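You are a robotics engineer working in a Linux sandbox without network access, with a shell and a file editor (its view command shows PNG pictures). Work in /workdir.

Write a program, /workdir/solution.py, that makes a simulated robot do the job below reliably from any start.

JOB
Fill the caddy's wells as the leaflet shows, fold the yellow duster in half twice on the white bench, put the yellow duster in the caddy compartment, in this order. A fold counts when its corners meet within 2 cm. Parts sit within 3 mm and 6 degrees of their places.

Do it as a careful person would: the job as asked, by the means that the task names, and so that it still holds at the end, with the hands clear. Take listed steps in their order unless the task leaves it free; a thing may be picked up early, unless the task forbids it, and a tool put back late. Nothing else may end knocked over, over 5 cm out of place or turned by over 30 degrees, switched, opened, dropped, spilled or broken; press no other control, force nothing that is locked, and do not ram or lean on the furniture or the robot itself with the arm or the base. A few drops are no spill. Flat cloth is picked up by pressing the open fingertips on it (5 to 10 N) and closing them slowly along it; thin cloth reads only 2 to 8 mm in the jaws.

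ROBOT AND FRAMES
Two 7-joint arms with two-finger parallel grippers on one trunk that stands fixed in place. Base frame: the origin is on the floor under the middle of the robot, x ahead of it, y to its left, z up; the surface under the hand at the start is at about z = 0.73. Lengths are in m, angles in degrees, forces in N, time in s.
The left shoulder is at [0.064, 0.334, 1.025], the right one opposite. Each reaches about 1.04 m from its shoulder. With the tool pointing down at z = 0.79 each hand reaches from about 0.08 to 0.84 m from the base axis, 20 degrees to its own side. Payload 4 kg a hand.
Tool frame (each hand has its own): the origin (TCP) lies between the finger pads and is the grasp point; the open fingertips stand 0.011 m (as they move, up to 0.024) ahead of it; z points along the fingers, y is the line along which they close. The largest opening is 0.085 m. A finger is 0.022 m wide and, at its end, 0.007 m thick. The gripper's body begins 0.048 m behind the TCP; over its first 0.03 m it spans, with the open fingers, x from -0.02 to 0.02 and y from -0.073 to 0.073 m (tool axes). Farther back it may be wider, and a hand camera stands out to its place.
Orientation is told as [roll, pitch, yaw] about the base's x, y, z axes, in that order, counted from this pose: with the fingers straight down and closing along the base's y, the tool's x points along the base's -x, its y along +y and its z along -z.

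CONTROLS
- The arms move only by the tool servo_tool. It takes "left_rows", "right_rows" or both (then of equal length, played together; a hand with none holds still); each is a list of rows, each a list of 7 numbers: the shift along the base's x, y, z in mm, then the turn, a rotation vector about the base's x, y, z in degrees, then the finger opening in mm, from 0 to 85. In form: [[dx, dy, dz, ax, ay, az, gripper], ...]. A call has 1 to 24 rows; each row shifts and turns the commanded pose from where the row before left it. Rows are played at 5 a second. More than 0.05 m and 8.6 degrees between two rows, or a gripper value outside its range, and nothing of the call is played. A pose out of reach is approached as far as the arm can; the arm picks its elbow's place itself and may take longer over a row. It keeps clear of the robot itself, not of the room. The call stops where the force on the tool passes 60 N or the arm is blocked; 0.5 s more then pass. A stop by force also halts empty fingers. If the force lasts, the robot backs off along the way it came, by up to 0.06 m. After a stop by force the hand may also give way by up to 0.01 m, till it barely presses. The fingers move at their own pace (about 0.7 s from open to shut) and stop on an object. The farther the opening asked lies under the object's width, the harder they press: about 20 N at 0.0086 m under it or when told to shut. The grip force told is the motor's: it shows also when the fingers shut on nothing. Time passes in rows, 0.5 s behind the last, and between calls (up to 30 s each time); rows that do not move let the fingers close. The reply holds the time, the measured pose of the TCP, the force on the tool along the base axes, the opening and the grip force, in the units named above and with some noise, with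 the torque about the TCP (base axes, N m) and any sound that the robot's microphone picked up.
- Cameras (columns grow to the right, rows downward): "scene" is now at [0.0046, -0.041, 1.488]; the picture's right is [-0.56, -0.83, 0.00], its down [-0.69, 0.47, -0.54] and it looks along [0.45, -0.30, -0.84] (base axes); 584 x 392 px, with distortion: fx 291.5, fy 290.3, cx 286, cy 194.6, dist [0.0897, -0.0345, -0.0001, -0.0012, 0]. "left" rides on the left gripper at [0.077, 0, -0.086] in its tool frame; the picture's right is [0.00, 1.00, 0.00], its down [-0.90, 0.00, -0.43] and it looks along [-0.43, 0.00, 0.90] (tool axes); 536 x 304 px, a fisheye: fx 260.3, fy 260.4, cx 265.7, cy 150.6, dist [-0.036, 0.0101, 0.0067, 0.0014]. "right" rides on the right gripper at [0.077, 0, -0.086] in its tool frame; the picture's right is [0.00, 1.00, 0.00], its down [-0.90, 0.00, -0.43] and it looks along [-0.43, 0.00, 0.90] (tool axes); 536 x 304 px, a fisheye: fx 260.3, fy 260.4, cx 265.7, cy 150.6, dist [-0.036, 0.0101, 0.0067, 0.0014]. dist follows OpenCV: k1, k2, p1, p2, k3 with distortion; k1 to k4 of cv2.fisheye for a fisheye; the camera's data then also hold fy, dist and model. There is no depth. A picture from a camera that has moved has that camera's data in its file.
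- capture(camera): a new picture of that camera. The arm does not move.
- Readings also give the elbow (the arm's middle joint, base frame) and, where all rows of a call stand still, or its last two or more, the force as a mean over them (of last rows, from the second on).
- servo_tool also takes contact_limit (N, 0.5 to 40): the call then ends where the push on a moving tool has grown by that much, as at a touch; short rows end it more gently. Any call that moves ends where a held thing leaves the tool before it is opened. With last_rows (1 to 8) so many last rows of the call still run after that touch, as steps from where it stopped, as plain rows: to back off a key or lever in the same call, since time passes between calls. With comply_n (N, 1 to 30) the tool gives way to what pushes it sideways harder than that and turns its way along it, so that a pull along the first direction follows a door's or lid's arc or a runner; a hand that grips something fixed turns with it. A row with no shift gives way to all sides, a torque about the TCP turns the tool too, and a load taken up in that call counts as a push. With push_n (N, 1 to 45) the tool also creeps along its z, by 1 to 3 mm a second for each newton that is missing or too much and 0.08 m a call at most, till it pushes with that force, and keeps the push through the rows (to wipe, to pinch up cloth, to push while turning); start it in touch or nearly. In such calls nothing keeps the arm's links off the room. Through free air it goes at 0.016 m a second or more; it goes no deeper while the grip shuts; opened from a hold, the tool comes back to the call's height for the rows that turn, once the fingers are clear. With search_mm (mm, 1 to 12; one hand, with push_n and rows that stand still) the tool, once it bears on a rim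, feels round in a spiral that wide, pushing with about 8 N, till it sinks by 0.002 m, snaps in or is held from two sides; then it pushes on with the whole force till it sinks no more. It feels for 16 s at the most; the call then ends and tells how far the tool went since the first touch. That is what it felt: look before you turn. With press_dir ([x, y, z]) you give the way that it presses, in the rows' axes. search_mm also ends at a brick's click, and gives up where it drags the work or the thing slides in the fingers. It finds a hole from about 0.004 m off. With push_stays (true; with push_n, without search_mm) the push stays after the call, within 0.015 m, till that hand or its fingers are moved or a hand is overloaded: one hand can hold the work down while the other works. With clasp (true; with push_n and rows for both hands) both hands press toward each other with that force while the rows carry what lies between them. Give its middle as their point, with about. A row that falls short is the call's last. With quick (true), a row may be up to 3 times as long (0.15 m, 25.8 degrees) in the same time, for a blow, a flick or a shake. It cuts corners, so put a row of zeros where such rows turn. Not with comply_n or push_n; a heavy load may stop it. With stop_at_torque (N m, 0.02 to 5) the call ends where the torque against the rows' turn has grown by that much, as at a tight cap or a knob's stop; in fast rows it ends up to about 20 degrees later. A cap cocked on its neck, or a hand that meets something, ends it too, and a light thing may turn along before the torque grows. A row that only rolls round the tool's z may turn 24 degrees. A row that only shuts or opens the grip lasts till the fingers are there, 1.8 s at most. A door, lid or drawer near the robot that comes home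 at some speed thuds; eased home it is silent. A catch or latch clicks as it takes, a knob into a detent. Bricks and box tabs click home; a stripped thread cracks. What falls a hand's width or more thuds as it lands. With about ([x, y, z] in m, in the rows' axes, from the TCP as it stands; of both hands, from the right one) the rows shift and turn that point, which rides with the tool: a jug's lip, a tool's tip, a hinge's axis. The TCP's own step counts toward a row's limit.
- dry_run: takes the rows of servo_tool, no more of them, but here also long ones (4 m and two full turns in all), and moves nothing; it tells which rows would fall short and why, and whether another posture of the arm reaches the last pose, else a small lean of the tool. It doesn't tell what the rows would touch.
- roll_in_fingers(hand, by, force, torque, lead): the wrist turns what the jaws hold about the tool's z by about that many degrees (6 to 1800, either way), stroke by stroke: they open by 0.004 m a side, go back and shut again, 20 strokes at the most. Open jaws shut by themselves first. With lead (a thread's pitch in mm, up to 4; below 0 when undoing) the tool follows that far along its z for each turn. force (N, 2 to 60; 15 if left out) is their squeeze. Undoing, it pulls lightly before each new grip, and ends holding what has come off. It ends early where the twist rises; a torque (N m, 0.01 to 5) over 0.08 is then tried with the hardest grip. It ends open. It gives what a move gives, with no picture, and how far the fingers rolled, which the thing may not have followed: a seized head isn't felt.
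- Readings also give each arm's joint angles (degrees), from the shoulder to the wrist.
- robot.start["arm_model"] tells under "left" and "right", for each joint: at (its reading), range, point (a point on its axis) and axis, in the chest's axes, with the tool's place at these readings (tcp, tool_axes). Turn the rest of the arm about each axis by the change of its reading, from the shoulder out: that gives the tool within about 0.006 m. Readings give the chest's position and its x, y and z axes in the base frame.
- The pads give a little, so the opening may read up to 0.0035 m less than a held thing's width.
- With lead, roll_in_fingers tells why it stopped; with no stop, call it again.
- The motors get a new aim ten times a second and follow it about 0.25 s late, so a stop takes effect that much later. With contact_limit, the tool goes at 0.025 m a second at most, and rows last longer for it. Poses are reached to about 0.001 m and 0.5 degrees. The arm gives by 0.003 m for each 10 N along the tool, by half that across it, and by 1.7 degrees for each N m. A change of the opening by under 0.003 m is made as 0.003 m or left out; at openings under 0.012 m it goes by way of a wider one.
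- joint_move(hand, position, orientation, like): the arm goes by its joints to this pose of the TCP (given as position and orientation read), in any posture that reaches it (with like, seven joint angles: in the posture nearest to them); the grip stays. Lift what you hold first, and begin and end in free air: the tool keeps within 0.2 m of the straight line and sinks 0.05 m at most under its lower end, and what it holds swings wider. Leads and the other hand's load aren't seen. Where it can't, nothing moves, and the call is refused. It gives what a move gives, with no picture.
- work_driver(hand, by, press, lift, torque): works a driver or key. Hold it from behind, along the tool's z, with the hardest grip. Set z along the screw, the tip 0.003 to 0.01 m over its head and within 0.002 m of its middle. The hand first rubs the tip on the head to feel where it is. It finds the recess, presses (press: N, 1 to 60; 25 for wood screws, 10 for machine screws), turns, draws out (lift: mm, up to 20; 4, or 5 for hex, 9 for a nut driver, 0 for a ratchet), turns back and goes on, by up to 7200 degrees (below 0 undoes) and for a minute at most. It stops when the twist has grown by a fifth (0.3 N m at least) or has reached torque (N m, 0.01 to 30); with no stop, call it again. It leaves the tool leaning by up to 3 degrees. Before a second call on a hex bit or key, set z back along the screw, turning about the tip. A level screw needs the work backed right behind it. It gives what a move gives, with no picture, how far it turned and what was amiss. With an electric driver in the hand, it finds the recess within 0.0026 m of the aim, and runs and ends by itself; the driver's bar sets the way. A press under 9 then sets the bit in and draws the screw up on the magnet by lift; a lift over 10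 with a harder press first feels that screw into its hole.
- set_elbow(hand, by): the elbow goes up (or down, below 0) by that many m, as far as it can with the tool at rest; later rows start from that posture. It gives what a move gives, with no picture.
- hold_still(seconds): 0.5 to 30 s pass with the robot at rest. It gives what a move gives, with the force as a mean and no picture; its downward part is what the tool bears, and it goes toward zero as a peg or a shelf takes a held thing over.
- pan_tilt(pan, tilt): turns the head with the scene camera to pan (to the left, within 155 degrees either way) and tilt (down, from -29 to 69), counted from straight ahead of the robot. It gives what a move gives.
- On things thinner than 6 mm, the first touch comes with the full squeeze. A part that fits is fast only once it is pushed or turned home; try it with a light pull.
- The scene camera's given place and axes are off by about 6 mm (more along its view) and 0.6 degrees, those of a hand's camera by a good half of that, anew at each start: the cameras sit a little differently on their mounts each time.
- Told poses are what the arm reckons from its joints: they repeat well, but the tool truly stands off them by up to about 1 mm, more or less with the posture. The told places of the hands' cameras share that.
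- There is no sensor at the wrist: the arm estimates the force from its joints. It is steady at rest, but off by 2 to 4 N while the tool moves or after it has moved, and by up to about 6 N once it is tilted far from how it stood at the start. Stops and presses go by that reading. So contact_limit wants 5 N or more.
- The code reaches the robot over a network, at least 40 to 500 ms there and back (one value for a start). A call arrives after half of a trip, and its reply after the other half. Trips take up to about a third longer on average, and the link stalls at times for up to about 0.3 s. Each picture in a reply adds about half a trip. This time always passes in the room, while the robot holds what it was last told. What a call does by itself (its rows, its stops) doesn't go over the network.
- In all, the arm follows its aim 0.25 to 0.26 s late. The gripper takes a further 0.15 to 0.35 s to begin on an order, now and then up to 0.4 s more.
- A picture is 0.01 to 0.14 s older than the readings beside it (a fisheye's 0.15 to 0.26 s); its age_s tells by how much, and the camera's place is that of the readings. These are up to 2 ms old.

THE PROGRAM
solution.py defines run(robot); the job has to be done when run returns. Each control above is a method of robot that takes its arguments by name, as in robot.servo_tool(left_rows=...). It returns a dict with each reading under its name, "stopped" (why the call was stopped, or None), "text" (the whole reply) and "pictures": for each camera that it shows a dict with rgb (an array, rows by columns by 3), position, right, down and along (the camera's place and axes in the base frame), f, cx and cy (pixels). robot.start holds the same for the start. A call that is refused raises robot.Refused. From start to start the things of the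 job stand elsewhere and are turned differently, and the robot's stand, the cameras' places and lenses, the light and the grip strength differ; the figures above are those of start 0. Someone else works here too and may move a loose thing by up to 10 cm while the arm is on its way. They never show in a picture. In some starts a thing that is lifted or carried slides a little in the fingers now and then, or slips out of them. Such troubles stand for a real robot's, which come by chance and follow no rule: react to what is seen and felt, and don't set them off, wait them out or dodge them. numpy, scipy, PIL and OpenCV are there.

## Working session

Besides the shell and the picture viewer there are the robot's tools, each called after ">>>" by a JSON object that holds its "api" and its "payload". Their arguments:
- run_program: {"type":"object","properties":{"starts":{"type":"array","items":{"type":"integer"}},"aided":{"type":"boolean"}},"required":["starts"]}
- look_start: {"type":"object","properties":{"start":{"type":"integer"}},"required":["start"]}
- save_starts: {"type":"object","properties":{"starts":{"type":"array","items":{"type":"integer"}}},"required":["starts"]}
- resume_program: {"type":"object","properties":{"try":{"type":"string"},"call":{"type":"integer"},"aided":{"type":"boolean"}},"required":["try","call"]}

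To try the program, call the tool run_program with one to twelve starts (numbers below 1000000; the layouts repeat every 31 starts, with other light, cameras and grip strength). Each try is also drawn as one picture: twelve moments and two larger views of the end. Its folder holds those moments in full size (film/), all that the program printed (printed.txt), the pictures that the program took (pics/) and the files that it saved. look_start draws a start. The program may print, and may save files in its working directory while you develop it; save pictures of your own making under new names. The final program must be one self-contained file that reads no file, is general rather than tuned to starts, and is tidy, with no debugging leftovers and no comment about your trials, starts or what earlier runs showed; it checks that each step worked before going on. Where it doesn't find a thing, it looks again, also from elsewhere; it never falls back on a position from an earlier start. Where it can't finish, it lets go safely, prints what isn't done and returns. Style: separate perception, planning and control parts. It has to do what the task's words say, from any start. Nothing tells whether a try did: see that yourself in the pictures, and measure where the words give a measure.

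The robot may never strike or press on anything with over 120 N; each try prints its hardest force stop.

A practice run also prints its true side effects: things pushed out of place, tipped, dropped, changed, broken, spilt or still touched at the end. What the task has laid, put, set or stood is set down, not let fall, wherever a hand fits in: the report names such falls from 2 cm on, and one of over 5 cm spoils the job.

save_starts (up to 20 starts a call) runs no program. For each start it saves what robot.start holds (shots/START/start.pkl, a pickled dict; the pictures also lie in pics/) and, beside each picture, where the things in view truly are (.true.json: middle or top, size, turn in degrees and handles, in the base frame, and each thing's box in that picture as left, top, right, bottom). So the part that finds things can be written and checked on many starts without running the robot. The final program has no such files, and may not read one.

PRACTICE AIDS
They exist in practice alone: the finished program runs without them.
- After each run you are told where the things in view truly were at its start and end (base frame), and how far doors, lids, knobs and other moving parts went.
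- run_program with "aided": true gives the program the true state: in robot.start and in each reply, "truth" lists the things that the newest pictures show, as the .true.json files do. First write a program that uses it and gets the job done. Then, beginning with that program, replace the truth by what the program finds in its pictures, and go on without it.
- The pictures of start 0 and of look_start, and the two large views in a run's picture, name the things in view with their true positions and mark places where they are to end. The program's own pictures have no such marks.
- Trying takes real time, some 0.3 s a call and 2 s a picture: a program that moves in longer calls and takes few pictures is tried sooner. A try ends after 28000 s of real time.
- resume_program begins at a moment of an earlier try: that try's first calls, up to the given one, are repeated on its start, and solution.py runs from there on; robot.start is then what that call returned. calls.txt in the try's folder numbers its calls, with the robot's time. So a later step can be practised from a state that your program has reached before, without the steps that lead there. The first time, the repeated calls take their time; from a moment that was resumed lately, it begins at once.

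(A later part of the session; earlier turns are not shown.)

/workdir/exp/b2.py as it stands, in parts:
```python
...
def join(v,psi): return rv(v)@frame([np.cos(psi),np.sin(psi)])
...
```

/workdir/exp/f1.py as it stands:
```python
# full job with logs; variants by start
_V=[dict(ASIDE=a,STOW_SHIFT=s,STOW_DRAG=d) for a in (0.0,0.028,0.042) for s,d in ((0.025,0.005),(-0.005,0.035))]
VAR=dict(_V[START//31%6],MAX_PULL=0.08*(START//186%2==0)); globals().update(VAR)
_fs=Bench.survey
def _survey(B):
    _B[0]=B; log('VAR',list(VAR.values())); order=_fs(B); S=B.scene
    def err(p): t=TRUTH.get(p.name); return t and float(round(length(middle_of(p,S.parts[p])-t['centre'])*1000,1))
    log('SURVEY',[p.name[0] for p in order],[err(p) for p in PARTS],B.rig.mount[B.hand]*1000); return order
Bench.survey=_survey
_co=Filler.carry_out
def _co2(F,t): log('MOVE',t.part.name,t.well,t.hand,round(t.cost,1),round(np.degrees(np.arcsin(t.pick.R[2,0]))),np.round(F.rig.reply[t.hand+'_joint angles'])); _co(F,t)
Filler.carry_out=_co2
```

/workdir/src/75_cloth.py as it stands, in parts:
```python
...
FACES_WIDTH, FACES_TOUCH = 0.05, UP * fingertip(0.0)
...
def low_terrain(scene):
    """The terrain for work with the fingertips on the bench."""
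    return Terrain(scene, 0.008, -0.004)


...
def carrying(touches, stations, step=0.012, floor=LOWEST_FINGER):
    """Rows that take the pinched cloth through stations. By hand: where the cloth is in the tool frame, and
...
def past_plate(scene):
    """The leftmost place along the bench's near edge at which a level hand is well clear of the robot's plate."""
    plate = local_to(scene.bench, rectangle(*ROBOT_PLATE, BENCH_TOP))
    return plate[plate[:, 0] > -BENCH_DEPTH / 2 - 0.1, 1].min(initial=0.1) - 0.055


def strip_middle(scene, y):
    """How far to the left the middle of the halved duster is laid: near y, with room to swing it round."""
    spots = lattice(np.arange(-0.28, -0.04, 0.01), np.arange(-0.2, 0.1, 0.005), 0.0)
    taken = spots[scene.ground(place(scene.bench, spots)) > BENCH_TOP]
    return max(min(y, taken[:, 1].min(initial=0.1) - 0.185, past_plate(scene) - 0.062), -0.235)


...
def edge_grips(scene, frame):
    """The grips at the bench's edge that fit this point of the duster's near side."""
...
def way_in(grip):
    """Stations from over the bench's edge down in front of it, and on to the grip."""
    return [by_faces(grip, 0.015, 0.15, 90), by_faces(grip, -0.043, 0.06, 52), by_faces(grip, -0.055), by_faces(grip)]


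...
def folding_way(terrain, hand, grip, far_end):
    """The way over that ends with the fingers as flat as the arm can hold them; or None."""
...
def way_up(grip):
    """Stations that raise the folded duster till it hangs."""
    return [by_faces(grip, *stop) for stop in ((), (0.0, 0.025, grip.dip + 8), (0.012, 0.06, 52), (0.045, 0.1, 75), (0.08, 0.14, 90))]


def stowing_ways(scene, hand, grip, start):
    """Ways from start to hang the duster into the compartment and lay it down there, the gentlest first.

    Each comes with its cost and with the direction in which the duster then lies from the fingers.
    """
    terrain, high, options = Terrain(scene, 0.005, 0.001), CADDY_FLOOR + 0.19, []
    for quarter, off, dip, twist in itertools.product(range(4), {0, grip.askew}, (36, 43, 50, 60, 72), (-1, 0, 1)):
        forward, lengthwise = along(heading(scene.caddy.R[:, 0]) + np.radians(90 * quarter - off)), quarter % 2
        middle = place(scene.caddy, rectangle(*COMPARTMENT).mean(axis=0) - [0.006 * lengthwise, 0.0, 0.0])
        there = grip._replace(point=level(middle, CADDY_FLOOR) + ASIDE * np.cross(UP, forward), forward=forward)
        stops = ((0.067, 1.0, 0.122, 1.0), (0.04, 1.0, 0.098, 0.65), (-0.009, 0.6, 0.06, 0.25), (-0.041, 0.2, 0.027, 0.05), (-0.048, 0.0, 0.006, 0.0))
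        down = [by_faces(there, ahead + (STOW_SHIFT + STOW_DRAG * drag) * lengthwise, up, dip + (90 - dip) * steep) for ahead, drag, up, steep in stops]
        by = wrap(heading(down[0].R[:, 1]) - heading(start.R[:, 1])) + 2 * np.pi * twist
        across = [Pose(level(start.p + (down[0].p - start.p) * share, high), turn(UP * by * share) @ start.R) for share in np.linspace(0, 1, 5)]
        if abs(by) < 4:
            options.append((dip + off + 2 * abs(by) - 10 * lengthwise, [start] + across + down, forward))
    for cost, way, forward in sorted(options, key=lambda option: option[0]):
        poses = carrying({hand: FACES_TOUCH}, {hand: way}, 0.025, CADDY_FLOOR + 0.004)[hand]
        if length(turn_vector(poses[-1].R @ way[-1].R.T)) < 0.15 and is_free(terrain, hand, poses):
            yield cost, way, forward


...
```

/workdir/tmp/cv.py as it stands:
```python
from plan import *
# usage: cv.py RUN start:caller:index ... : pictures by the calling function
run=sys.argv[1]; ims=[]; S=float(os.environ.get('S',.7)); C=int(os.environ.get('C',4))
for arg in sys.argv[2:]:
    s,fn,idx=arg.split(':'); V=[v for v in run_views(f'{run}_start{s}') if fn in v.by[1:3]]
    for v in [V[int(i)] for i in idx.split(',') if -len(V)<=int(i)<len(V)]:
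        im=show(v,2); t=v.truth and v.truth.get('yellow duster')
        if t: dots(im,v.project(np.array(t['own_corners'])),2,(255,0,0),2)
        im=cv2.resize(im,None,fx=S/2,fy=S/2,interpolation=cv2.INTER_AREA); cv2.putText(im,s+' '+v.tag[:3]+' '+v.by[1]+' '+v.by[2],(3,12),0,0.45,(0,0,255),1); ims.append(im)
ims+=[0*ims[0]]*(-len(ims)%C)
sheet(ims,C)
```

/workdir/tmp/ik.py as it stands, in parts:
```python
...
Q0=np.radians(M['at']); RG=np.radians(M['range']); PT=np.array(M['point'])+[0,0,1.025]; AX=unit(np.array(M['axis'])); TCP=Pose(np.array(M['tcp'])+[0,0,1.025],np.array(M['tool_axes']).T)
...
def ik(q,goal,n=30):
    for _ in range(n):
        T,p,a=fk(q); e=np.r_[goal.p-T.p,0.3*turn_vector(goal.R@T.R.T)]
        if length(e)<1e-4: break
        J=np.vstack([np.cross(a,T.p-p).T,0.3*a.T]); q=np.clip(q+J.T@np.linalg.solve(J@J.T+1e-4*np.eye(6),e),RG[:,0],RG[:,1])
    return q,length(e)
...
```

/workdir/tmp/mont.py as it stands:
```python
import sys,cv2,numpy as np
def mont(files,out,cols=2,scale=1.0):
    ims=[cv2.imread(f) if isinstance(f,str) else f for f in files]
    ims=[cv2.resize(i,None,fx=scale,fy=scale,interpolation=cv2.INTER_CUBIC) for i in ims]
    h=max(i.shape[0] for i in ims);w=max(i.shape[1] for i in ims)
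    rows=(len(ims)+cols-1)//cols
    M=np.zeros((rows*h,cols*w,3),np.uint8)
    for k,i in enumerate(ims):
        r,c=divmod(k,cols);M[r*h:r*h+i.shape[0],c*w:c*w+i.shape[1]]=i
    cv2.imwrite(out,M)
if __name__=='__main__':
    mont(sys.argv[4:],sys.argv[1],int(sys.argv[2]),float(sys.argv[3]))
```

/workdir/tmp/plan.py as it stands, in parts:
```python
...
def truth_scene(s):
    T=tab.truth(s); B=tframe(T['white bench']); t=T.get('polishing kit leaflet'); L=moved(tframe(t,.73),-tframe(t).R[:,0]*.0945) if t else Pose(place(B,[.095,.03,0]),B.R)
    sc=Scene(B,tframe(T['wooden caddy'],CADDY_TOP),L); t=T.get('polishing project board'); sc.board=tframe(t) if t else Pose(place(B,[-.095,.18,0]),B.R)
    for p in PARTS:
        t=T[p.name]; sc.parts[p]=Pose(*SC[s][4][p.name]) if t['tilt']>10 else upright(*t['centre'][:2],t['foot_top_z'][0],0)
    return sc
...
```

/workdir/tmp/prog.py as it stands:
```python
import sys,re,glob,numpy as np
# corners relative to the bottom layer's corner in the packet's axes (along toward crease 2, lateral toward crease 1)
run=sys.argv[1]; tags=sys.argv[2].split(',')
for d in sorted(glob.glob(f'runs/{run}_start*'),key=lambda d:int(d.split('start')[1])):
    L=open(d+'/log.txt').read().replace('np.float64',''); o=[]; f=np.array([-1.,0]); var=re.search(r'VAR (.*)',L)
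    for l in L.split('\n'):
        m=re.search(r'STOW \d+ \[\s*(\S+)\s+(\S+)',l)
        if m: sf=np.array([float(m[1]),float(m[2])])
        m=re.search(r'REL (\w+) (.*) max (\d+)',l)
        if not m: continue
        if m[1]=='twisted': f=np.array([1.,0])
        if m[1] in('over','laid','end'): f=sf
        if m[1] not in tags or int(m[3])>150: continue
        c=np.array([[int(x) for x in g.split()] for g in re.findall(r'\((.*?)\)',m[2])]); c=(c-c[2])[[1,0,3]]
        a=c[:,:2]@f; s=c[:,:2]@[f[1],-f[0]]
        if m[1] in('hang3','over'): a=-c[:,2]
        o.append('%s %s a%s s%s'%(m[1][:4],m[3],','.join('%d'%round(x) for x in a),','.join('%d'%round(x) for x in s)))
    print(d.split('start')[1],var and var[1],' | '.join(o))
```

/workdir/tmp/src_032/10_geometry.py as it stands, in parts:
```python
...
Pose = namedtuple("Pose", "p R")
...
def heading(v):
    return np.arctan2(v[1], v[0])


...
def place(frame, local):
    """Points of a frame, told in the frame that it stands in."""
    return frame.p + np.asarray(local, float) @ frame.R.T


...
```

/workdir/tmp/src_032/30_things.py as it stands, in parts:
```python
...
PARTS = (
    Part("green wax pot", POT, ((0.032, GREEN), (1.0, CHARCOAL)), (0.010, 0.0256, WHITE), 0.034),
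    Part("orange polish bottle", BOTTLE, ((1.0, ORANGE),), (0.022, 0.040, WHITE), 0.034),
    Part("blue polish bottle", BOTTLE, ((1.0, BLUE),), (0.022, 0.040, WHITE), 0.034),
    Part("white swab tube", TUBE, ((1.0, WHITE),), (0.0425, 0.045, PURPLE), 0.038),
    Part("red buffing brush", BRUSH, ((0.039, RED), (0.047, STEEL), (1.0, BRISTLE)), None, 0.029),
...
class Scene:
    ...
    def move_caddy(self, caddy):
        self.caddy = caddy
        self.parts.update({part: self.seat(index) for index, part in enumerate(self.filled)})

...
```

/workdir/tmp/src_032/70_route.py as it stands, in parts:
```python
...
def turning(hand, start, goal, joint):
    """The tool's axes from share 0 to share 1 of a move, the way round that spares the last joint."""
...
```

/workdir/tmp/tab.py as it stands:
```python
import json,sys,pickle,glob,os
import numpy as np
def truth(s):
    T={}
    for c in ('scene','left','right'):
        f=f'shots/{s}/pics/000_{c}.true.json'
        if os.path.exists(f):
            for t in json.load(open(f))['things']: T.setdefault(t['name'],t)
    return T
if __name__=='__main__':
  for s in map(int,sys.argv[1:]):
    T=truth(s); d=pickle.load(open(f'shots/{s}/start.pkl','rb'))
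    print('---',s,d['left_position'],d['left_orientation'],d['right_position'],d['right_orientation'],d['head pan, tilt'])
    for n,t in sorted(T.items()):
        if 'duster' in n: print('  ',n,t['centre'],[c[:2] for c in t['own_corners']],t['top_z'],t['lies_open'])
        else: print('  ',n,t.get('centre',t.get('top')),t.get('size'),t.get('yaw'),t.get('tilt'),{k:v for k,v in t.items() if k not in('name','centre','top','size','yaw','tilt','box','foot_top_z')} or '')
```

```bash
cd /workdir && cat > tmp/t6.py <<'P'
from ik import *
import dev
T={'right':FACES_TOUCH}; LG=[]
dev.log=lambda *a:LG.append(a)
def chk(allr):
    top=allr[0]; q=Q0.copy(); ax,_=turning('right',TCP,top,Q0[6])
    for t in np.linspace(0,1,15): q,e=ik(q,Pose(TCP.p+(top.p-TCP.p)*t,ax(t)))
    worst=(999,0); E=0
    for k,P in enumerate(allr):
        q,e=ik(q,P); mg=np.degrees(np.minimum(q-RG[:,0],RG[:,1]-q)); worst=min(worst,(round(mg.min()),int(mg.argmin()+1))); E=max(E,e)
    return 'mg%d,%d e%.0f'%(*worst,E*1000)
for s in (map(int,sys.argv[1:]) if sys.argv[1:] else range(31)):
    sc=truth_scene(s); sc.filled=list(PARTS); sc.move_caddy(sc.caddy); B=sc.bench; t0=time.time(); A=B.R[:,0]
    y=min(strip_middle(sc,-0.125)+0.056,past_plate(sc)); o=[]; ter=low_terrain(sc)
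    far=place(B,[-.075,y,0]); G=edge_grips(sc,Pose(place(B,[-.325,y,0]),B.R))
    for g in G:
        w=folding_way(ter,'right',g,far)
        if w: o.append('%s %s %s'%(g[2:],LG[-1][2:],chk(carrying(T,{'right':way_in(g)+w},0.02,0)['right']))); break
    else: o.append('NONE')
    for dev.ASIDE,dev.STOW_SHIFT,dev.STOW_DRAG in ((0,.025,.005),(.042,.025,.005),(.042,-.005,.035)):
        G=edge_grips(sc,Pose(place(B,[-.32,min(y+dev.ASIDE,past_plate(sc)),0]),B.R))
        plans=[(on[0]+12*r,r,g,on[1]) for r,g in enumerate(G[:3]) if (on:=next(stowing_ways(sc,'right',g,way_up(g)[-1]),None))]
        if not plans: o.append('NONE')
        for cost,r,g,way in sorted(plans,key=lambda p:p[0])[:1]:
            zz=way[-1].R[:,2]@B.R
            o.append('%d dir%d dip%d'%(g.askew,np.degrees(heading(zz)),np.degrees(-np.arcsin(zz[2]))))
    print(s,round(y,2),' | '.join(o).replace(' | ','|'),round(time.time()-t0))
P
python3 tmp/t6.py 0 1 2 3 5 6 9 10 12 13 15 16 19 24 27 28 30
```

```text
0 -0.15 (18, -1, 0) (0.0, 43) mg6,4 e0|0 dir90 dip60|12 dir108 dip48|12 dir108 dip48 2
1 -0.16 (18, -1, 0) (0.0, 43) mg6,4 e0|0 dir88 dip50|12 dir106 dip48|12 dir111 dip57 2
2 -0.07 (18, -1, 0) (0.08, 63) mg8,4 e0|0 dir90 dip50|0 dir0 dip43|0 dir0 dip43 2
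3 -0.08 (18, -1, 0) (0.08, 83) mg8,4 e0|0 dir90 dip50|0 dir90 dip50|0 dir90 dip50 2
5 -0.17 (18, -1, 0) (0.08, 79) mg23,2 e0|0 dir6 dip50|0 dir6 dip50|0 dir6 dip50 2
6 -0.07 (18, -1, 0) (0.08, 63) mg8,4 e0|0 dir-4 dip43|0 dir-4 dip50|0 dir-4 dip50 2
9 -0.19 (18, -1, 12) (0.0, 43) mg6,4 e0|12 dir96 dip48|12 dir108 dip48|12 dir108 dip48 2
10 -0.1 (18, -1, 0) (0.08, 75) mg8,4 e0|0 dir91 dip50|0 dir91 dip50|0 dir91 dip50 2
12 -0.15 (18, -1, 0) (0.0, 43) mg6,4 e0|0 dir94 dip50|12 dir112 dip48|12 dir112 dip48 2
13 -0.09 (18, -1, 0) (0.08, 63) mg19,4 e0|0 dir98 dip49|0 dir98 dip49|0 dir98 dip49 2
15 -0.19 (18, -1, 12) (0.0, 43) mg6,4 e0|12 dir96 dip48|12 dir108 dip48|12 dir108 dip48 2
16 -0.08 (18, -1, 0) (0.08, 79) mg13,4 e0|0 dir86 dip50|0 dir86 dip50|0 dir86 dip50 2
19 -0.17 (18, -1, 0) (0.08, 75) mg23,2 e0|0 dir101 dip43|0 dir101 dip49|0 dir101 dip49 2
24 -0.07 (18, -1, 0) (0.08, 63) mg8,4 e0|0 dir-4 dip50|0 dir-4 dip50|0 dir-4 dip50 2
27 -0.19 (18, -1, 12) (0.0, 43) mg6,4 e0|12 dir96 dip48|12 dir108 dip48|12 dir108 dip48 2
28 -0.07 (18, -1, 0) (0.08, 71) mg8,4 e0|0 dir0 dip60|0 dir0 dip50|0 dir0 dip50 2
30 -0.19 (18, -1, 12) (0.0, 43) mg6,4 e0|12 dir96 dip48|12 dir108 dip48|12 dir108 dip48 2
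```

```bash
cd /workdir && sed -i 's/(36, 43, 50, 60, 72)/(46, 52, 60, 72)/' src/75_cloth.py && sed -i 's/((0.025,0.005),(-0.005,0.035))/((0.005,0.005),(-0.005,0.035))/' exp/f1.py && ./build.sh exp/dbg.py exp/cl.py exp/f1.py && grep -n "^def run\|^_run\|run2" solution.py
```

```text
2586 solution.py
2492:def run(robot):
2544:_run=globals().get('run')
2545:def run(robot):
2546:    try: (globals().get('run2') or _run)(_Spy(robot))
```

>>> {"api": "run_program", "payload": {"starts": [96,313,78,181,130,51,120,133,156,81,284,227], "aided": true}}

```text
start 96: the program ran to its end; ended at 505 s after 355 calls; force stops 0; side effects: none; picture: runs/034_start96/film.png
truly, at the start (base frame, m): wooden caddy middle [0.499, 0.15, 0.752], turned -45.0 degrees; green wax pot middle [0.642, 0.446, 0.752], turned -157.0 degrees; orange polish bottle middle [0.726, 0.141, 0.768], turned 148.0 degrees; blue polish bottle middle [0.539, 0.412, 0.768], turned 24.0 degrees; white swab tube middle [0.697, 0.222, 0.773], turned -72.0 degrees; red buffing brush middle [0.6, 0.298, 0.775], turned -128.0 degrees; yellow duster middle [0.758, -0.025, 0.73], its own corners [[0.575, -0.023, 0.731], [0.749, -0.202, 0.731], [0.932, -0.029, 0.731], [0.758, 0.151, 0.731]], 100% lying open; white bench top [0.724, 0.12, 0.73], turned -45.0 degrees; caddy compartment top [0.481, 0.132, 0.745], turned -45.0 degrees; polishing project board middle [0.53, 0.18, 0.734], turned -45.0 degrees; polishing kit leaflet middle [0.836, 0.275, 0.863], turned -45.0 degrees
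truly, at the end (base frame, m): wooden caddy middle [0.499, 0.15, 0.752], turned -45.0 degrees; green wax pot middle [0.501, 0.278, 0.769], turned -177.0 degrees; orange polish bottle middle [0.538, 0.242, 0.785], turned 20.0 degrees; blue polish bottle middle [0.572, 0.208, 0.785], turned -15.0 degrees; white swab tube middle [0.603, 0.177, 0.781], turned -88.0 degrees; red buffing brush middle [0.633, 0.146, 0.783], turned -138.0 degrees; yellow duster middle [0.481, 0.122, 0.751], its own corners [[0.488, 0.036, 0.747], [0.484, 0.039, 0.747], [0.484, 0.043, 0.746], [0.486, 0.044, 0.748]], 26% lying open; white bench top [0.724, 0.12, 0.73], turned -45.0 degrees; caddy compartment top [0.481, 0.131, 0.745], turned -45.0 degrees; door middle [0.369, 0.935, 0.999], turned to 0.0 degrees (shut 0.0, open 100.0); door lever middle [0.573, 0.731, 1.021], turned to -0.0 degrees (shut 0.0, open 40.0)
truly, parts that move: door lever turns from 0 (shut) to 40 (open) degrees: -0 at the start, -0 to -0 on the way, -0 at the end; door turns from 0 (shut) to 100 (open) degrees: 0 at the start, 0 to 0 on the way, 0 at the end
red buffing brush: it does not sit in its well
Done.

start 313: the program ran to its end; ended at 598 s after 345 calls; force stops 0; side effects: none; picture: runs/034_start313/film.png
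truly, at the start (base frame, m): wooden caddy middle [0.499, 0.15, 0.752], turned -45.0 degrees; green wax pot middle [0.642, 0.446, 0.752], turned -157.0 degrees; orange polish bottle middle [0.726, 0.141, 0.768], turned 148.0 degrees; blue polish bottle middle [0.539, 0.412, 0.768], turned 24.0 degrees; white swab tube middle [0.697, 0.222, 0.773], turned -72.0 degrees; red buffing brush middle [0.6, 0.298, 0.775], turned -128.0 degrees; yellow duster middle [0.758, -0.025, 0.73], its own corners [[0.575, -0.023, 0.731], [0.749, -0.202, 0.731], [0.932, -0.029, 0.731], [0.758, 0.151, 0.731]], 100% lying open; white bench top [0.724, 0.12, 0.73], turned -45.0 degrees; caddy compartment top [0.481, 0.132, 0.745], turned -45.0 degrees; polishing project board middle [0.53, 0.18, 0.734], turned -45.0 degrees; polishing kit leaflet middle [0.836, 0.275, 0.863], turned -45.0 degrees; door lever middle [0.573, 0.731, 1.021], turned to -0.0 degrees (shut 0.0, open 40.0)
truly, at the end (base frame, m): wooden caddy middle [0.499, 0.15, 0.752], turned -45.0 degrees; green wax pot middle [0.5, 0.278, 0.769], turned -176.0 degrees; orange polish bottle middle [0.538, 0.242, 0.785], turned 37.0 degrees; blue polish bottle middle [0.572, 0.207, 0.785], turned -26.0 degrees; white swab tube middle [0.603, 0.176, 0.781], turned -83.0 degrees; red buffing brush middle [0.633, 0.147, 0.783], turned -139.0 degrees; yellow duster middle [0.472, 0.129, 0.752], its own corners [[0.483, 0.042, 0.748], [0.482, 0.049, 0.747], [0.482, 0.053, 0.746], [0.481, 0.052, 0.749]], 25% lying open; white bench top [0.724, 0.12, 0.73], turned -45.0 degrees; caddy compartment top [0.481, 0.131, 0.745], turned -45.0 degrees; door middle [0.369, 0.935, 0.999], turned to 0.0 degrees (shut 0.0, open 100.0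); door lever middle [0.573, 0.731, 1.021], turned to -0.0 degrees (shut 0.0, open 40.0)
truly, parts that move: door lever turns from 0 (shut) to 40 (open) degrees: -0 at the start, -0 to -0 on the way, -0 at the end; door turns from 0 (shut) to 100 (open) degrees: 0 at the start, 0 to 0 on the way, 0 at the end
Done.

start 78: the program ran to its end; ended at 528 s after 368 calls; force stops 0; side effects: none; picture: runs/034_start78/film.png
truly, at the start (base frame, m): wooden caddy middle [0.482, 0.051, 0.752], turned -49.0 degrees; green wax pot middle [0.592, 0.264, 0.761], turned -133.0 degrees; orange polish bottle middle [0.727, 0.129, 0.777], turned 131.0 degrees; blue polish bottle middle [0.514, 0.272, 0.777], turned 147.0 degrees; white swab tube middle [0.588, 0.335, 0.743], turned -45.0 degrees; red buffing brush middle [0.613, 0.168, 0.775], turned 152.0 degrees; yellow duster middle [0.756, -0.168, 0.73], its own corners [[0.573, -0.18, 0.731], [0.76, -0.346, 0.731], [0.929, -0.159, 0.731], [0.743, 0.006, 0.731]], 100% lying open; white bench top [0.724, 0.049, 0.73], turned -45.0 degrees; caddy compartment top [0.463, 0.034, 0.745], turned -49.0 degrees; polishing project board middle [0.53, 0.11, 0.734], turned -45.0 degrees; polishing kit leaflet middle [0.836, 0.204, 0.863], turned -45.0 degrees; door lever middle [0.573, 0.66, 1.021], turned to -0.0 degrees (shut 0.0, open 40.0)
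truly, at the end (base frame, m): wooden caddy middle [0.482, 0.051, 0.752], turned -49.0 degrees; green wax pot middle [0.491, 0.179, 0.769], turned -143.0 degrees; orange polish bottle middle [0.527, 0.139, 0.785], turned -29.0 degrees; blue polish bottle middle [0.558, 0.103, 0.785], turned 128.0 degrees; white swab tube middle [0.588, 0.07, 0.781], turned 25.0 degrees; red buffing brush middle [0.615, 0.039, 0.783], turned 132.0 degrees; yellow duster middle [0.456, 0.032, 0.753], its own corners [[0.458, -0.049, 0.755], [0.454, -0.051, 0.751], [0.455, -0.049, 0.751], [0.456, -0.038, 0.755]], 26% lying open; white bench top [0.724, 0.049, 0.73], turned -45.0 degrees; caddy compartment top [0.463, 0.034, 0.745], turned -49.0 degrees; door middle [0.369, 0.864, 0.999], turned to 0.0 degrees (shut 0.0, open 100.0); door lever middle [0.573, 0.66, 1.021], turned to -0.0 degrees (shut 0.0, open 40.0)
truly, parts that move: door lever turns from 0 (shut) to 40 (open) degrees: -0 at the start, -0 to -0 on the way, -0 at the end; door turns from 0 (shut) to 100 (open) degrees: 0 at the start, 0 to 0 on the way, 0 at the end
Done.

start 181: the program ran to its end; ended at 603 s after 411 calls; force stops 0; side effects: none; picture: runs/034_start181/film.png
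truly, at the start (base frame, m): wooden caddy middle [0.499, 0.079, 0.752], turned -45.0 degrees; green wax pot middle [0.549, 0.262, 0.761], turned -132.0 degrees; orange polish bottle middle [0.725, 0.063, 0.745], turned 37.0 degrees; blue polish bottle middle [0.369, 0.172, 0.768], turned 139.0 degrees; white swab tube middle [0.671, 0.033, 0.764], turned 155.0 degrees; red buffing brush middle [0.572, 0.351, 0.766], turned -144.0 degrees; yellow duster middle [0.767, -0.145, 0.73], its own corners [[0.584, -0.129, 0.731], [0.743, -0.321, 0.731], [0.939, -0.163, 0.731], [0.781, 0.03, 0.731]], 100% lying open; white bench top [0.724, 0.049, 0.73], turned -45.0 degrees; caddy compartment top [0.481, 0.061, 0.745], turned -45.0 degrees; polishing project board middle [0.53, 0.11, 0.734], turned -45.0 degrees; light switch rocker middle [0.802, 0.377, 1.193], turned to 7.0 degrees (shut -7.0, open 7.0); polishing kit leaflet middle [0.836, 0.204, 0.863], turned -45.0 degrees; door lever middle [0.573, 0.66, 1.021], turned to -0.0 degrees (shut 0.0, open 40.0)
truly, at the end (base frame, m): wooden caddy middle [0.499, 0.079, 0.752], turned -45.0 degrees; green wax pot middle [0.501, 0.208, 0.769], turned -141.0 degrees; orange polish bottle middle [0.538, 0.171, 0.785], turned 124.0 degrees; blue polish bottle middle [0.572, 0.137, 0.785], turned 137.0 degrees; white swab tube middle [0.603, 0.106, 0.781], turned 155.0 degrees; red buffing brush middle [0.633, 0.076, 0.783], turned -144.0 degrees; yellow duster middle [0.476, 0.051, 0.754], its own corners [[0.491, -0.033, 0.748], [0.489, -0.029, 0.747], [0.488, -0.028, 0.746], [0.491, -0.023, 0.75]], 23% lying open; white bench top [0.724, 0.049, 0.73], turned -45.0 degrees; caddy compartment top [0.481, 0.061, 0.745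], turned -45.0 degrees; door middle [0.369, 0.864, 0.999], turned to 0.0 degrees (shut 0.0, open 100.0); door lever middle [0.573, 0.66, 1.021], turned to -0.0 degrees (shut 0.0, open 40.0)
truly, parts that move: light switch rocker turns from -7 (shut) to 7 (open) degrees: 7 at the start, 7 to 7 on the way, 7 at the end; door lever turns from 0 (shut) to 40 (open) degrees: -0 at the start, -0 to -0 on the way, -0 at the end; door turns from 0 (shut) to 100 (open) degrees: 0 at the start, 0 to 0 on the way, 0 at the end
Stopped: the duster's corners don't meet
Not done: put it in the compartment

start 130: the program ran to its end; ended at 101 s after 62 calls; force stops 0; side effects: none; picture: runs/034_start130/film.png
truly, at the start (base frame, m): wooden caddy middle [0.395, 0.069, 0.752], turned -139.0 degrees; green wax pot middle [0.518, 0.237, 0.761], turned -45.0 degrees; orange polish bottle middle [0.68, 0.077, 0.744], turned 38.0 degrees; blue polish bottle middle [0.637, 0.041, 0.768], turned -30.0 degrees; white swab tube middle [0.513, 0.354, 0.764], turned 151.0 degrees; red buffing brush middle [0.574, 0.421, 0.766], turned 15.0 degrees; yellow duster middle [0.696, -0.146, 0.73], its own corners [[0.514, -0.165, 0.731], [0.707, -0.323, 0.731], [0.869, -0.13, 0.731], [0.676, 0.027, 0.731]], 100% lying open; white bench top [0.653, 0.049, 0.73], turned -45.0 degrees; caddy compartment top [0.378, 0.089, 0.745], turned -139.0 degrees; polishing project board middle [0.459, 0.11, 0.734], turned -45.0 degrees; light switch rocker middle [0.731, 0.377, 1.193], turned to 7.0 degrees (shut -7.0, open 7.0); polishing kit leaflet middle [0.766, 0.204, 0.863], turned -45.0 degrees; door lever middle [0.503, 0.66, 1.021], turned to -0.0 degrees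 (shut 0.0, open 40.0)
truly, at the end (base frame, m): wooden caddy middle [0.395, 0.069, 0.752], turned -139.0 degrees; green wax pot middle [0.518, 0.237, 0.761], turned -45.0 degrees; orange polish bottle middle [0.68, 0.077, 0.744], turned 38.0 degrees; blue polish bottle middle [0.637, 0.041, 0.768], turned -30.0 degrees; white swab tube middle [0.513, 0.354, 0.764], turned 151.0 degrees; red buffing brush middle [0.574, 0.421, 0.766], turned 15.0 degrees; yellow duster middle [0.696, -0.146, 0.73], its own corners [[0.514, -0.165, 0.731], [0.707, -0.323, 0.731], [0.869, -0.13, 0.731], [0.676, 0.027, 0.731]], 100% lying open; white bench top [0.653, 0.049, 0.73], turned -45.0 degrees; caddy compartment top [0.378, 0.089, 0.745], turned -139.0 degrees; door lever middle [0.503, 0.66, 1.021], turned to -0.0 degrees (shut 0.0, open 40.0); polishing project board middle [0.459, 0.11, 0.734], turned -45.0 degrees; light switch rocker middle [0.731, 0.377, 1.193], turned to 7.0 degrees (shut -7.0, open 7.0)
truly, parts that move: light switch rocker turns from -7 (shut) to 7 (open) degrees: 7 at the start, 7 to 7 on the way, 7 at the end; door lever turns from 0 (shut) to 40 (open) degrees: -0 at the start, -0 to -0 on the way, -0 at the end
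Stopped: not found: green wax pot
Not done: fill the caddy's wells; fold the duster in half; fold it in half again; put it in the compartment

start 51: the program ran to its end; ended at 776 s after 446 calls; force stops 0; side effects: none; picture: runs/034_start51/film.png
truly, at the start (base frame, m): wooden caddy middle [0.439, -0.015, 0.752], turned -43.0 degrees; green wax pot middle [0.544, 0.252, 0.752], turned 138.0 degrees; orange polish bottle middle [0.613, 0.067, 0.777], turned 123.0 degrees; blue polish bottle middle [0.68, -0.008, 0.744], turned 39.0 degrees; white swab tube middle [0.676, -0.042, 0.764], turned 30.0 degrees; red buffing brush middle [0.564, 0.108, 0.775], turned -43.0 degrees; yellow duster middle [0.723, -0.202, 0.73], its own corners [[0.54, -0.2, 0.731], [0.713, -0.379, 0.731], [0.897, -0.205, 0.731], [0.723, -0.026, 0.731]], 100% lying open; white bench top [0.689, -0.057, 0.73], turned -45.0 degrees; caddy compartment top [0.421, -0.034, 0.745], turned -43.0 degrees; polishing project board middle [0.468, 0.017, 0.734], turned -43.0 degrees; polishing kit leaflet middle [0.801, 0.098, 0.863], turned -45.0 degrees
truly, at the end (base frame, m): wooden caddy middle [0.439, -0.015, 0.752], turned -43.0 degrees; green wax pot middle [0.436, 0.114, 0.769], turned 118.0 degrees; orange polish bottle middle [0.474, 0.078, 0.785], turned 3.0 degrees; blue polish bottle middle [0.509, 0.045, 0.785], turned 67.0 degrees; white swab tube middle [0.541, 0.015, 0.781], turned 34.0 degrees; red buffing brush middle [0.572, -0.013, 0.783], turned -59.0 degrees; yellow duster middle [0.57, -0.23, 0.734], its own corners [[0.659, -0.217, 0.731], [0.652, -0.239, 0.732], [0.648, -0.24, 0.731], [0.65, -0.212, 0.732]], 29% lying open; white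 bench top [0.689, -0.057, 0.73], turned -45.0 degrees; caddy compartment top [0.421, -0.034, 0.745], turned -43.0 degrees; door lever middle [0.538, 0.554, 1.021], turned to -0.0 degrees (shut 0.0, open 40.0); polishing project board middle [0.468, 0.017, 0.734], turned -43.0 degrees
truly, parts that move: door lever turns from 0 (shut) to 40 (open) degrees: -0 at the start, -0 to -0 on the way, -0 at the end; light switch rocker turns from -7 (shut) to 7 (open) degrees: 7 at the start, 7 to 7 on the way, 7 at the end
Stopped: the folded duster could not be turned round
Not done: put it in the compartment

start 120: the program ran to its end; ended at 411 s after 316 calls; force stops 0; side effects: none; picture: runs/034_start120/film.png
truly, at the start (base frame, m): wooden caddy middle [0.359, -0.147, 0.752], turned -90.0 degrees; green wax pot middle [0.537, 0.001, 0.756], turned 56.0 degrees; orange polish bottle middle [0.516, -0.116, 0.777], turned -138.0 degrees; blue polish bottle middle [0.641, -0.031, 0.768], turned 103.0 degrees; white swab tube middle [0.532, -0.234, 0.773], turned -52.0 degrees; red buffing brush middle [0.546, -0.335, 0.767], turned 66.0 degrees; yellow duster middle [0.419, -0.453, 0.73], its own corners [[0.291, -0.323, 0.731], [0.287, -0.572, 0.731], [0.539, -0.579, 0.731], [0.543, -0.329, 0.73]], 100% lying open; white bench top [0.497, -0.327, 0.73], turned -90.0 degrees; caddy compartment top [0.333, -0.147, 0.745], turned -90.0 degrees; door middle [0.822, 0.5, 0.999], turned to 0.0 degrees (shut 0.0, open 100.0); door lever middle [0.822, 0.212, 1.021], turned to -0.0 degrees (shut 0.0, open 40.0); polishing kit leaflet middle [0.686, -0.297, 0.863], turned -90.0 degrees; primer can middle [0.717, -0.627, 0.809], turned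 -105.0 degrees; polishing project board middle [0.402, -0.147, 0.734], turned -90.0 degrees
truly, at the end (base frame, m): wooden caddy middle [0.359, -0.147, 0.752], turned -90.0 degrees; green wax pot middle [0.451, -0.056, 0.769], turned 46.0 degrees; orange polish bottle middle [0.452, -0.109, 0.785], turned 122.0 degrees; blue polish bottle middle [0.451, -0.157, 0.785], turned -66.0 degrees; white swab tube middle [0.451, -0.201, 0.781], turned -41.0 degrees; red buffing brush middle [0.546, -0.335, 0.767], turned 66.0 degrees; yellow duster middle [0.419, -0.453, 0.73], its own corners [[0.291, -0.323, 0.731], [0.287, -0.572, 0.731], [0.539, -0.579, 0.731], [0.543, -0.329, 0.73]], 100% lying open; white bench top [0.497, -0.327, 0.73], turned -90.0 degrees; caddy compartment top [0.333, -0.147, 0.745], turned -90.0 degrees
truly, parts that move: door turns from 0 (shut) to 100 (open) degrees: 0 at the start, 0 to 0 on the way, 0 at the end; door lever turns from 0 (shut) to 40 (open) degrees: -0 at the start, -0 to -0 on the way, -0 at the end; light switch rocker turns from -7 (shut) to 7 (open) degrees: 7 at the start, 7 to 7 on the way, 7 at the end
red buffing brush: it is not where it was seen
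red buffing brush: it is not where it was seen
red buffing brush: it is not where it was seen
red buffing brush: it is not where it was seen
red buffing brush: it is not where it was seen
red buffing brush: it is not where it was seen
red buffing brush: it is not where it was seen
red buffing brush: it is not where it was seen
red buffing brush: it is not where it was seen
red buffing brush: it is not where it was seen
red buffing brush: it is not where it was seen
red buffing brush: it is not where it was seen
Stopped: the red buffing brush would not go into its well
Not done: fill the caddy's wells; fold the duster in half; fold it in half again; put it in the compartment

start 133: the program ran to its end; ended at 545 s after 342 calls; force stops 0; side effects: none; picture: runs/034_start133/film.png
truly, at the start (base frame, m): wooden caddy middle [0.359, -0.147, 0.752], turned -90.0 degrees; green wax pot middle [0.631, -0.03, 0.752], turned 121.0 degrees; orange polish bottle middle [0.544, -0.193, 0.777], turned -107.0 degrees; blue polish bottle middle [0.548, -0.304, 0.768], turned 176.0 degrees; white swab tube middle [0.49, -0.303, 0.764], turned 134.0 degrees; red buffing brush middle [0.547, 0.034, 0.766], turned 18.0 degrees; yellow duster middle [0.434, -0.493, 0.73], its own corners [[0.301, -0.368, 0.731], [0.306, -0.617, 0.731], [0.558, -0.614, 0.731], [0.553, -0.365, 0.731]], 100% lying open; white bench top [0.497, -0.327, 0.73], turned -90.0 degrees; caddy compartment top [0.333, -0.147, 0.745], turned -90.0 degrees; primer can middle [0.717, -0.627, 0.809], turned -105.0 degrees; door middle [0.822, 0.5, 0.999], turned to 0.0 degrees (shut 0.0, open 100.0); polishing kit leaflet middle [0.686, -0.297, 0.863], turned -90.0 degrees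; silicone tub middle [0.697, -0.807, 0.78], turned -76.0 degrees; door lever middle [0.822, 0.211, 1.021], turned to -0.0 degrees (shut 0.0, open 40.0)
truly, at the end (base frame, m): wooden caddy middle [0.359, -0.147, 0.752], turned -90.0 degrees; green wax pot middle [0.451, -0.056, 0.769], turned 131.0 degrees; orange polish bottle middle [0.451, -0.109, 0.785], turned 112.0 degrees; blue polish bottle middle [0.451, -0.157, 0.785], turned -144.0 degrees; white swab tube middle [0.451, -0.202, 0.781], turned 154.0 degrees; red buffing brush middle [0.451, -0.243, 0.783], turned 9.0 degrees; yellow duster middle [0.32, -0.141, 0.753], its own corners [[0.271, -0.211, 0.748], [0.275, -0.214, 0.747], [0.277, -0.211, 0.746], [0.279, -0.202, 0.749]], 25% lying open; white bench top [0.497, -0.327, 0.73], turned -90.0 degrees; caddy compartment top [0.333, -0.147, 0.745], turned -90.0 degrees
truly, parts that move: door turns from 0 (shut) to 100 (open) degrees: 0 at the start, 0 to 0 on the way, 0 at the end; door lever turns from 0 (shut) to 40 (open) degrees: -0 at the start, -0 to -0 on the way, -0 at the end
Done.

start 156: the program ran to its end; ended at 121 s after 64 calls; force stops 0; side effects: none; picture: runs/034_start156/film.png
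truly, at the start (base frame, m): wooden caddy middle [0.352, -0.287, 0.752], turned 88.0 degrees; green wax pot middle [0.541, -0.376, 0.752], turned 41.0 degrees; orange polish bottle middle [0.411, -0.096, 0.777], turned -179.0 degrees; blue polish bottle middle [0.642, -0.033, 0.768], turned 83.0 degrees; white swab tube middle [0.521, -0.048, 0.764], turned -32.0 degrees; red buffing brush middle [0.354, -0.093, 0.775], turned -44.0 degrees; yellow duster middle [0.419, -0.504, 0.73], its own corners [[0.291, -0.373, 0.731], [0.286, -0.622, 0.731], [0.539, -0.629, 0.731], [0.543, -0.38, 0.73]], 100% lying open; white bench top [0.497, -0.377, 0.73], turned -90.0 degrees; caddy compartment top [0.378, -0.288, 0.745], turned 88.0 degrees; primer can middle [0.717, -0.677, 0.809], turned -105.0 degrees; polishing kit leaflet middle [0.686, -0.347, 0.863], turned -90.0 degrees; polishing project board middle [0.385, -0.198, 0.734], turned -88.0 degrees; silicone tub middle [0.697, -0.857, 0.78], turned -76.0 degrees
truly, at the end (base frame, m): wooden caddy middle [0.352, -0.287, 0.752], turned 88.0 degrees; green wax pot middle [0.541, -0.376, 0.752], turned 41.0 degrees; orange polish bottle middle [0.411, -0.096, 0.777], turned -179.0 degrees; blue polish bottle middle [0.642, -0.033, 0.768], turned 83.0 degrees; white swab tube middle [0.521, -0.048, 0.764], turned -32.0 degrees; red buffing brush middle [0.354, -0.093, 0.775], turned -44.0 degrees; yellow duster middle [0.419, -0.504, 0.73], its own corners [[0.291, -0.373, 0.731], [0.286, -0.622, 0.731], [0.539, -0.629, 0.731], [0.543, -0.38, 0.73]], 100% lying open; white bench top [0.497, -0.377, 0.73], turned -90.0 degrees; caddy compartment top [0.378, -0.288, 0.745], turned 88.0 degrees
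truly, parts that move: light switch rocker turns from -7 (shut) to 7 (open) degrees: 7 at the start, 7 to 7 on the way, 7 at the end; door lever turns from 0 (shut) to 40 (open) degrees: -0 at the start, -0 to -0 on the way, -0 at the end
Stopped: not found: orange polish bottle
Not done: fill the caddy's wells; fold the duster in half; fold it in half again; put it in the compartment

start 81: the program ran to its end; ended at 497 s after 343 calls; force stops 0; side effects: none; picture: runs/034_start81/film.png
truly, at the start (base frame, m): wooden caddy middle [0.511, -0.021, 0.752], turned 147.0 degrees; green wax pot middle [0.523, 0.328, 0.752], turned 32.0 degrees; orange polish bottle middle [0.632, 0.134, 0.777], turned -131.0 degrees; blue polish bottle middle [0.45, 0.202, 0.777], turned 92.0 degrees; white swab tube middle [0.557, 0.286, 0.764], turned 134.0 degrees; red buffing brush middle [0.759, 0.035, 0.766], turned -139.0 degrees; yellow duster middle [0.723, -0.131, 0.73], its own corners [[0.54, -0.129, 0.731], [0.713, -0.308, 0.731], [0.897, -0.135, 0.731], [0.723, 0.045, 0.731]], 100% lying open; white bench top [0.689, 0.014, 0.73], turned -45.0 degrees; caddy compartment top [0.526, 0.001, 0.745], turned 147.0 degrees; polishing project board middle [0.494, 0.074, 0.734], turned -45.0 degrees; polishing kit leaflet middle [0.801, 0.169, 0.863], turned -45.0 degrees; door lever middle [0.538, 0.625, 1.021], turned to -0.0 degrees (shut 0.0, open 40.0)
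truly, at the end (base frame, m): wooden caddy middle [0.511, -0.021, 0.752], turned 147.0 degrees; green wax pot middle [0.536, -0.146, 0.769], turned -8.0 degrees; orange polish bottle middle [0.493, -0.118, 0.785], turned -151.0 degrees; blue polish bottle middle [0.452, -0.092, 0.785], turned 121.0 degrees; white swab tube middle [0.415, -0.068, 0.781], turned 93.0 degrees; red buffing brush middle [0.38, -0.045, 0.783], turned -169.0 degrees; yellow duster middle [0.667, -0.232, 0.738], its own corners [[0.609, -0.207, 0.751], [0.609, -0.206, 0.746], [0.61, -0.208, 0.747], [0.616, -0.206, 0.747]], 21% lying open; white bench top [0.689, 0.014, 0.73], turned -45.0 degrees; caddy compartment top [0.525, 0.001, 0.745], turned 147.0 degrees; door lever middle [0.538, 0.625, 1.021], turned to -0.0 degrees (shut 0.0, open 40.0); polishing project board middle [0.494, 0.074, 0.734], turned -45.0 degrees; light switch rocker middle [0.766, 0.342, 1.193], turned to 7.0 degrees (shut -7.0, open 7.0); door middle [0.334, 0.829, 0.999], turned to 0.0 degrees (shut 0.0, open 100.0)
truly, parts that move: door lever turns from 0 (shut) to 40 (open) degrees: -0 at the start, -0 to -0 on the way, -0 at the end; door turns from 0 (shut) to 100 (open) degrees: 0 at the start, 0 to 0 on the way, 0 at the end; light switch rocker turns from -7 (shut) to 7 (open) degrees: 7 at the start, 7 to 7 on the way, 7 at the end
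Stopped: there is no way to lay the duster in the compartment
Not done: put it in the compartment

start 284: the program ran to its end; ended at 481 s after 308 calls; force stops 0; side effects: none; picture: runs/034_start284/film.png
truly, at the start (base frame, m): wooden caddy middle [0.524, -0.027, 0.752], turned 52.0 degrees; green wax pot middle [0.4, 0.176, 0.761], turned -137.0 degrees; orange polish bottle middle [0.674, 0.102, 0.777], turned -123.0 degrees; blue polish bottle middle [0.454, 0.232, 0.777], turned -1.0 degrees; white swab tube middle [0.554, 0.341, 0.764], turned 157.0 degrees; red buffing brush middle [0.437, 0.125, 0.775], turned -113.0 degrees; yellow duster middle [0.723, -0.131, 0.73], its own corners [[0.54, -0.129, 0.731], [0.713, -0.308, 0.731], [0.897, -0.135, 0.731], [0.723, 0.045, 0.731]], 100% lying open; white bench top [0.689, 0.014, 0.73], turned -45.0 degrees; caddy compartment top [0.545, -0.043, 0.745], turned 52.0 degrees; polishing project board middle [0.479, 0.078, 0.734], turned -46.0 degrees; polishing kit leaflet middle [0.801, 0.169, 0.863], turned -45.0 degrees; door lever middle [0.538, 0.625, 1.021], turned to -0.0 degrees (shut 0.0, open 40.0)
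truly, at the end (base frame, m): wooden caddy middle [0.524, -0.027, 0.752], turned 52.0 degrees; green wax pot middle [0.397, -0.042, 0.769], turned -158.0 degrees; orange polish bottle middle [0.428, 0.0, 0.785], turned -164.0 degrees; blue polish bottle middle [0.458, 0.038, 0.785], turned -39.0 degrees; white swab tube middle [0.485, 0.073, 0.781], turned 107.0 degrees; red buffing brush middle [0.511, 0.105, 0.783], turned -134.0 degrees; yellow duster middle [0.546, -0.052, 0.751], its own corners [[0.461, -0.069, 0.747], [0.464, -0.07, 0.747], [0.468, -0.069, 0.746], [0.471, -0.069, 0.749]], 26% lying open; white bench top [0.689, 0.014, 0.73], turned -45.0 degrees; caddy compartment top [0.545, -0.043, 0.745], turned 52.0 degrees; door lever middle [0.538, 0.625, 1.021], turned to -0.0 degrees (shut 0.0, open 40.0); polishing project board middle [0.479, 0.078, 0.734], turned -46.0 degrees; light switch rocker middle [0.766, 0.342, 1.193], turned to 7.0 degrees (shut -7.0, open 7.0); door middle [0.334, 0.829, 0.999], turned to 0.0 degrees (shut 0.0, open 100.0)
truly, parts that move: door lever turns from 0 (shut) to 40 (open) degrees: -0 at the start, -0 to -0 on the way, -0 at the end; door turns from 0 (shut) to 100 (open) degrees: 0 at the start, 0 to 0 on the way, 0 at the end; light switch rocker turns from -7 (shut) to 7 (open) degrees: 7 at the start, 7 to 7 on the way, 7 at the end
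Done.

start 227: the program ran to its end; ended at 630 s after 359 calls; force stops 0; side effects: none; picture: runs/034_start227/film.png
truly, at the start (base frame, m): wooden caddy middle [0.483, 0.09, 0.752], turned 137.0 degrees; green wax pot middle [0.581, 0.247, 0.761], turned 18.0 degrees; orange polish bottle middle [0.729, 0.122, 0.768], turned -156.0 degrees; blue polish bottle middle [0.477, 0.358, 0.768], turned -59.0 degrees; white swab tube middle [0.554, 0.303, 0.773], turned 163.0 degrees; red buffing brush middle [0.559, 0.419, 0.766], turned 62.0 degrees; yellow duster middle [0.732, -0.137, 0.73], its own corners [[0.549, -0.132, 0.731], [0.719, -0.314, 0.731], [0.905, -0.144, 0.731], [0.735, 0.038, 0.731]], 100% lying open; white bench top [0.689, 0.085, 0.73], turned -45.0 degrees; caddy compartment top [0.501, 0.109, 0.745], turned 137.0 degrees; light switch rocker middle [0.766, 0.413, 1.193], turned to 7.0 degrees (shut -7.0, open 7.0); door lever middle [0.538, 0.695, 1.021], turned to -0.0 degrees (shut 0.0, open 40.0); polishing project board middle [0.494, 0.145, 0.734], turned -45.0 degrees; polishing kit leaflet middle [0.801, 0.239, 0.863], turned -45.0 degrees
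truly, at the end (base frame, m): wooden caddy middle [0.483, 0.09, 0.752], turned 137.0 degrees; green wax pot middle [0.487, -0.039, 0.769], turned -13.0 degrees; orange polish bottle middle [0.448, -0.004, 0.785], turned 136.0 degrees; blue polish bottle middle [0.413, 0.029, 0.785], turned -99.0 degrees; white swab tube middle [0.382, 0.059, 0.781], turned 119.0 degrees; red buffing brush middle [0.35, 0.087, 0.783], turned -99.0 degrees; yellow duster middle [0.514, 0.111, 0.748], its own corners [[0.515, 0.023, 0.748], [0.515, 0.028, 0.747], [0.513, 0.032, 0.746], [0.516, 0.032, 0.749]], 28% lying open; white bench top [0.689, 0.085, 0.73], turned -45.0 degrees; caddy compartment top [0.501, 0.109, 0.745], turned 137.0 degrees; door middle [0.334, 0.899, 0.999], turned to 0.0 degrees (shut 0.0, open 100.0); door lever middle [0.538, 0.695, 1.021], turned to -0.0 degrees (shut 0.0, open 40.0)
truly, parts that move: light switch rocker turns from -7 (shut) to 7 (open) degrees: 7 at the start, 7 to 7 on the way, 7 at the end; door lever turns from 0 (shut) to 40 (open) degrees: -0 at the start, -0 to -0 on the way, -0 at the end; door turns from 0 (shut) to 100 (open) degrees: 0 at the start, 0 to 0 on the way, 0 at the end
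white swab tube: it does not sit in its well
Done.
```

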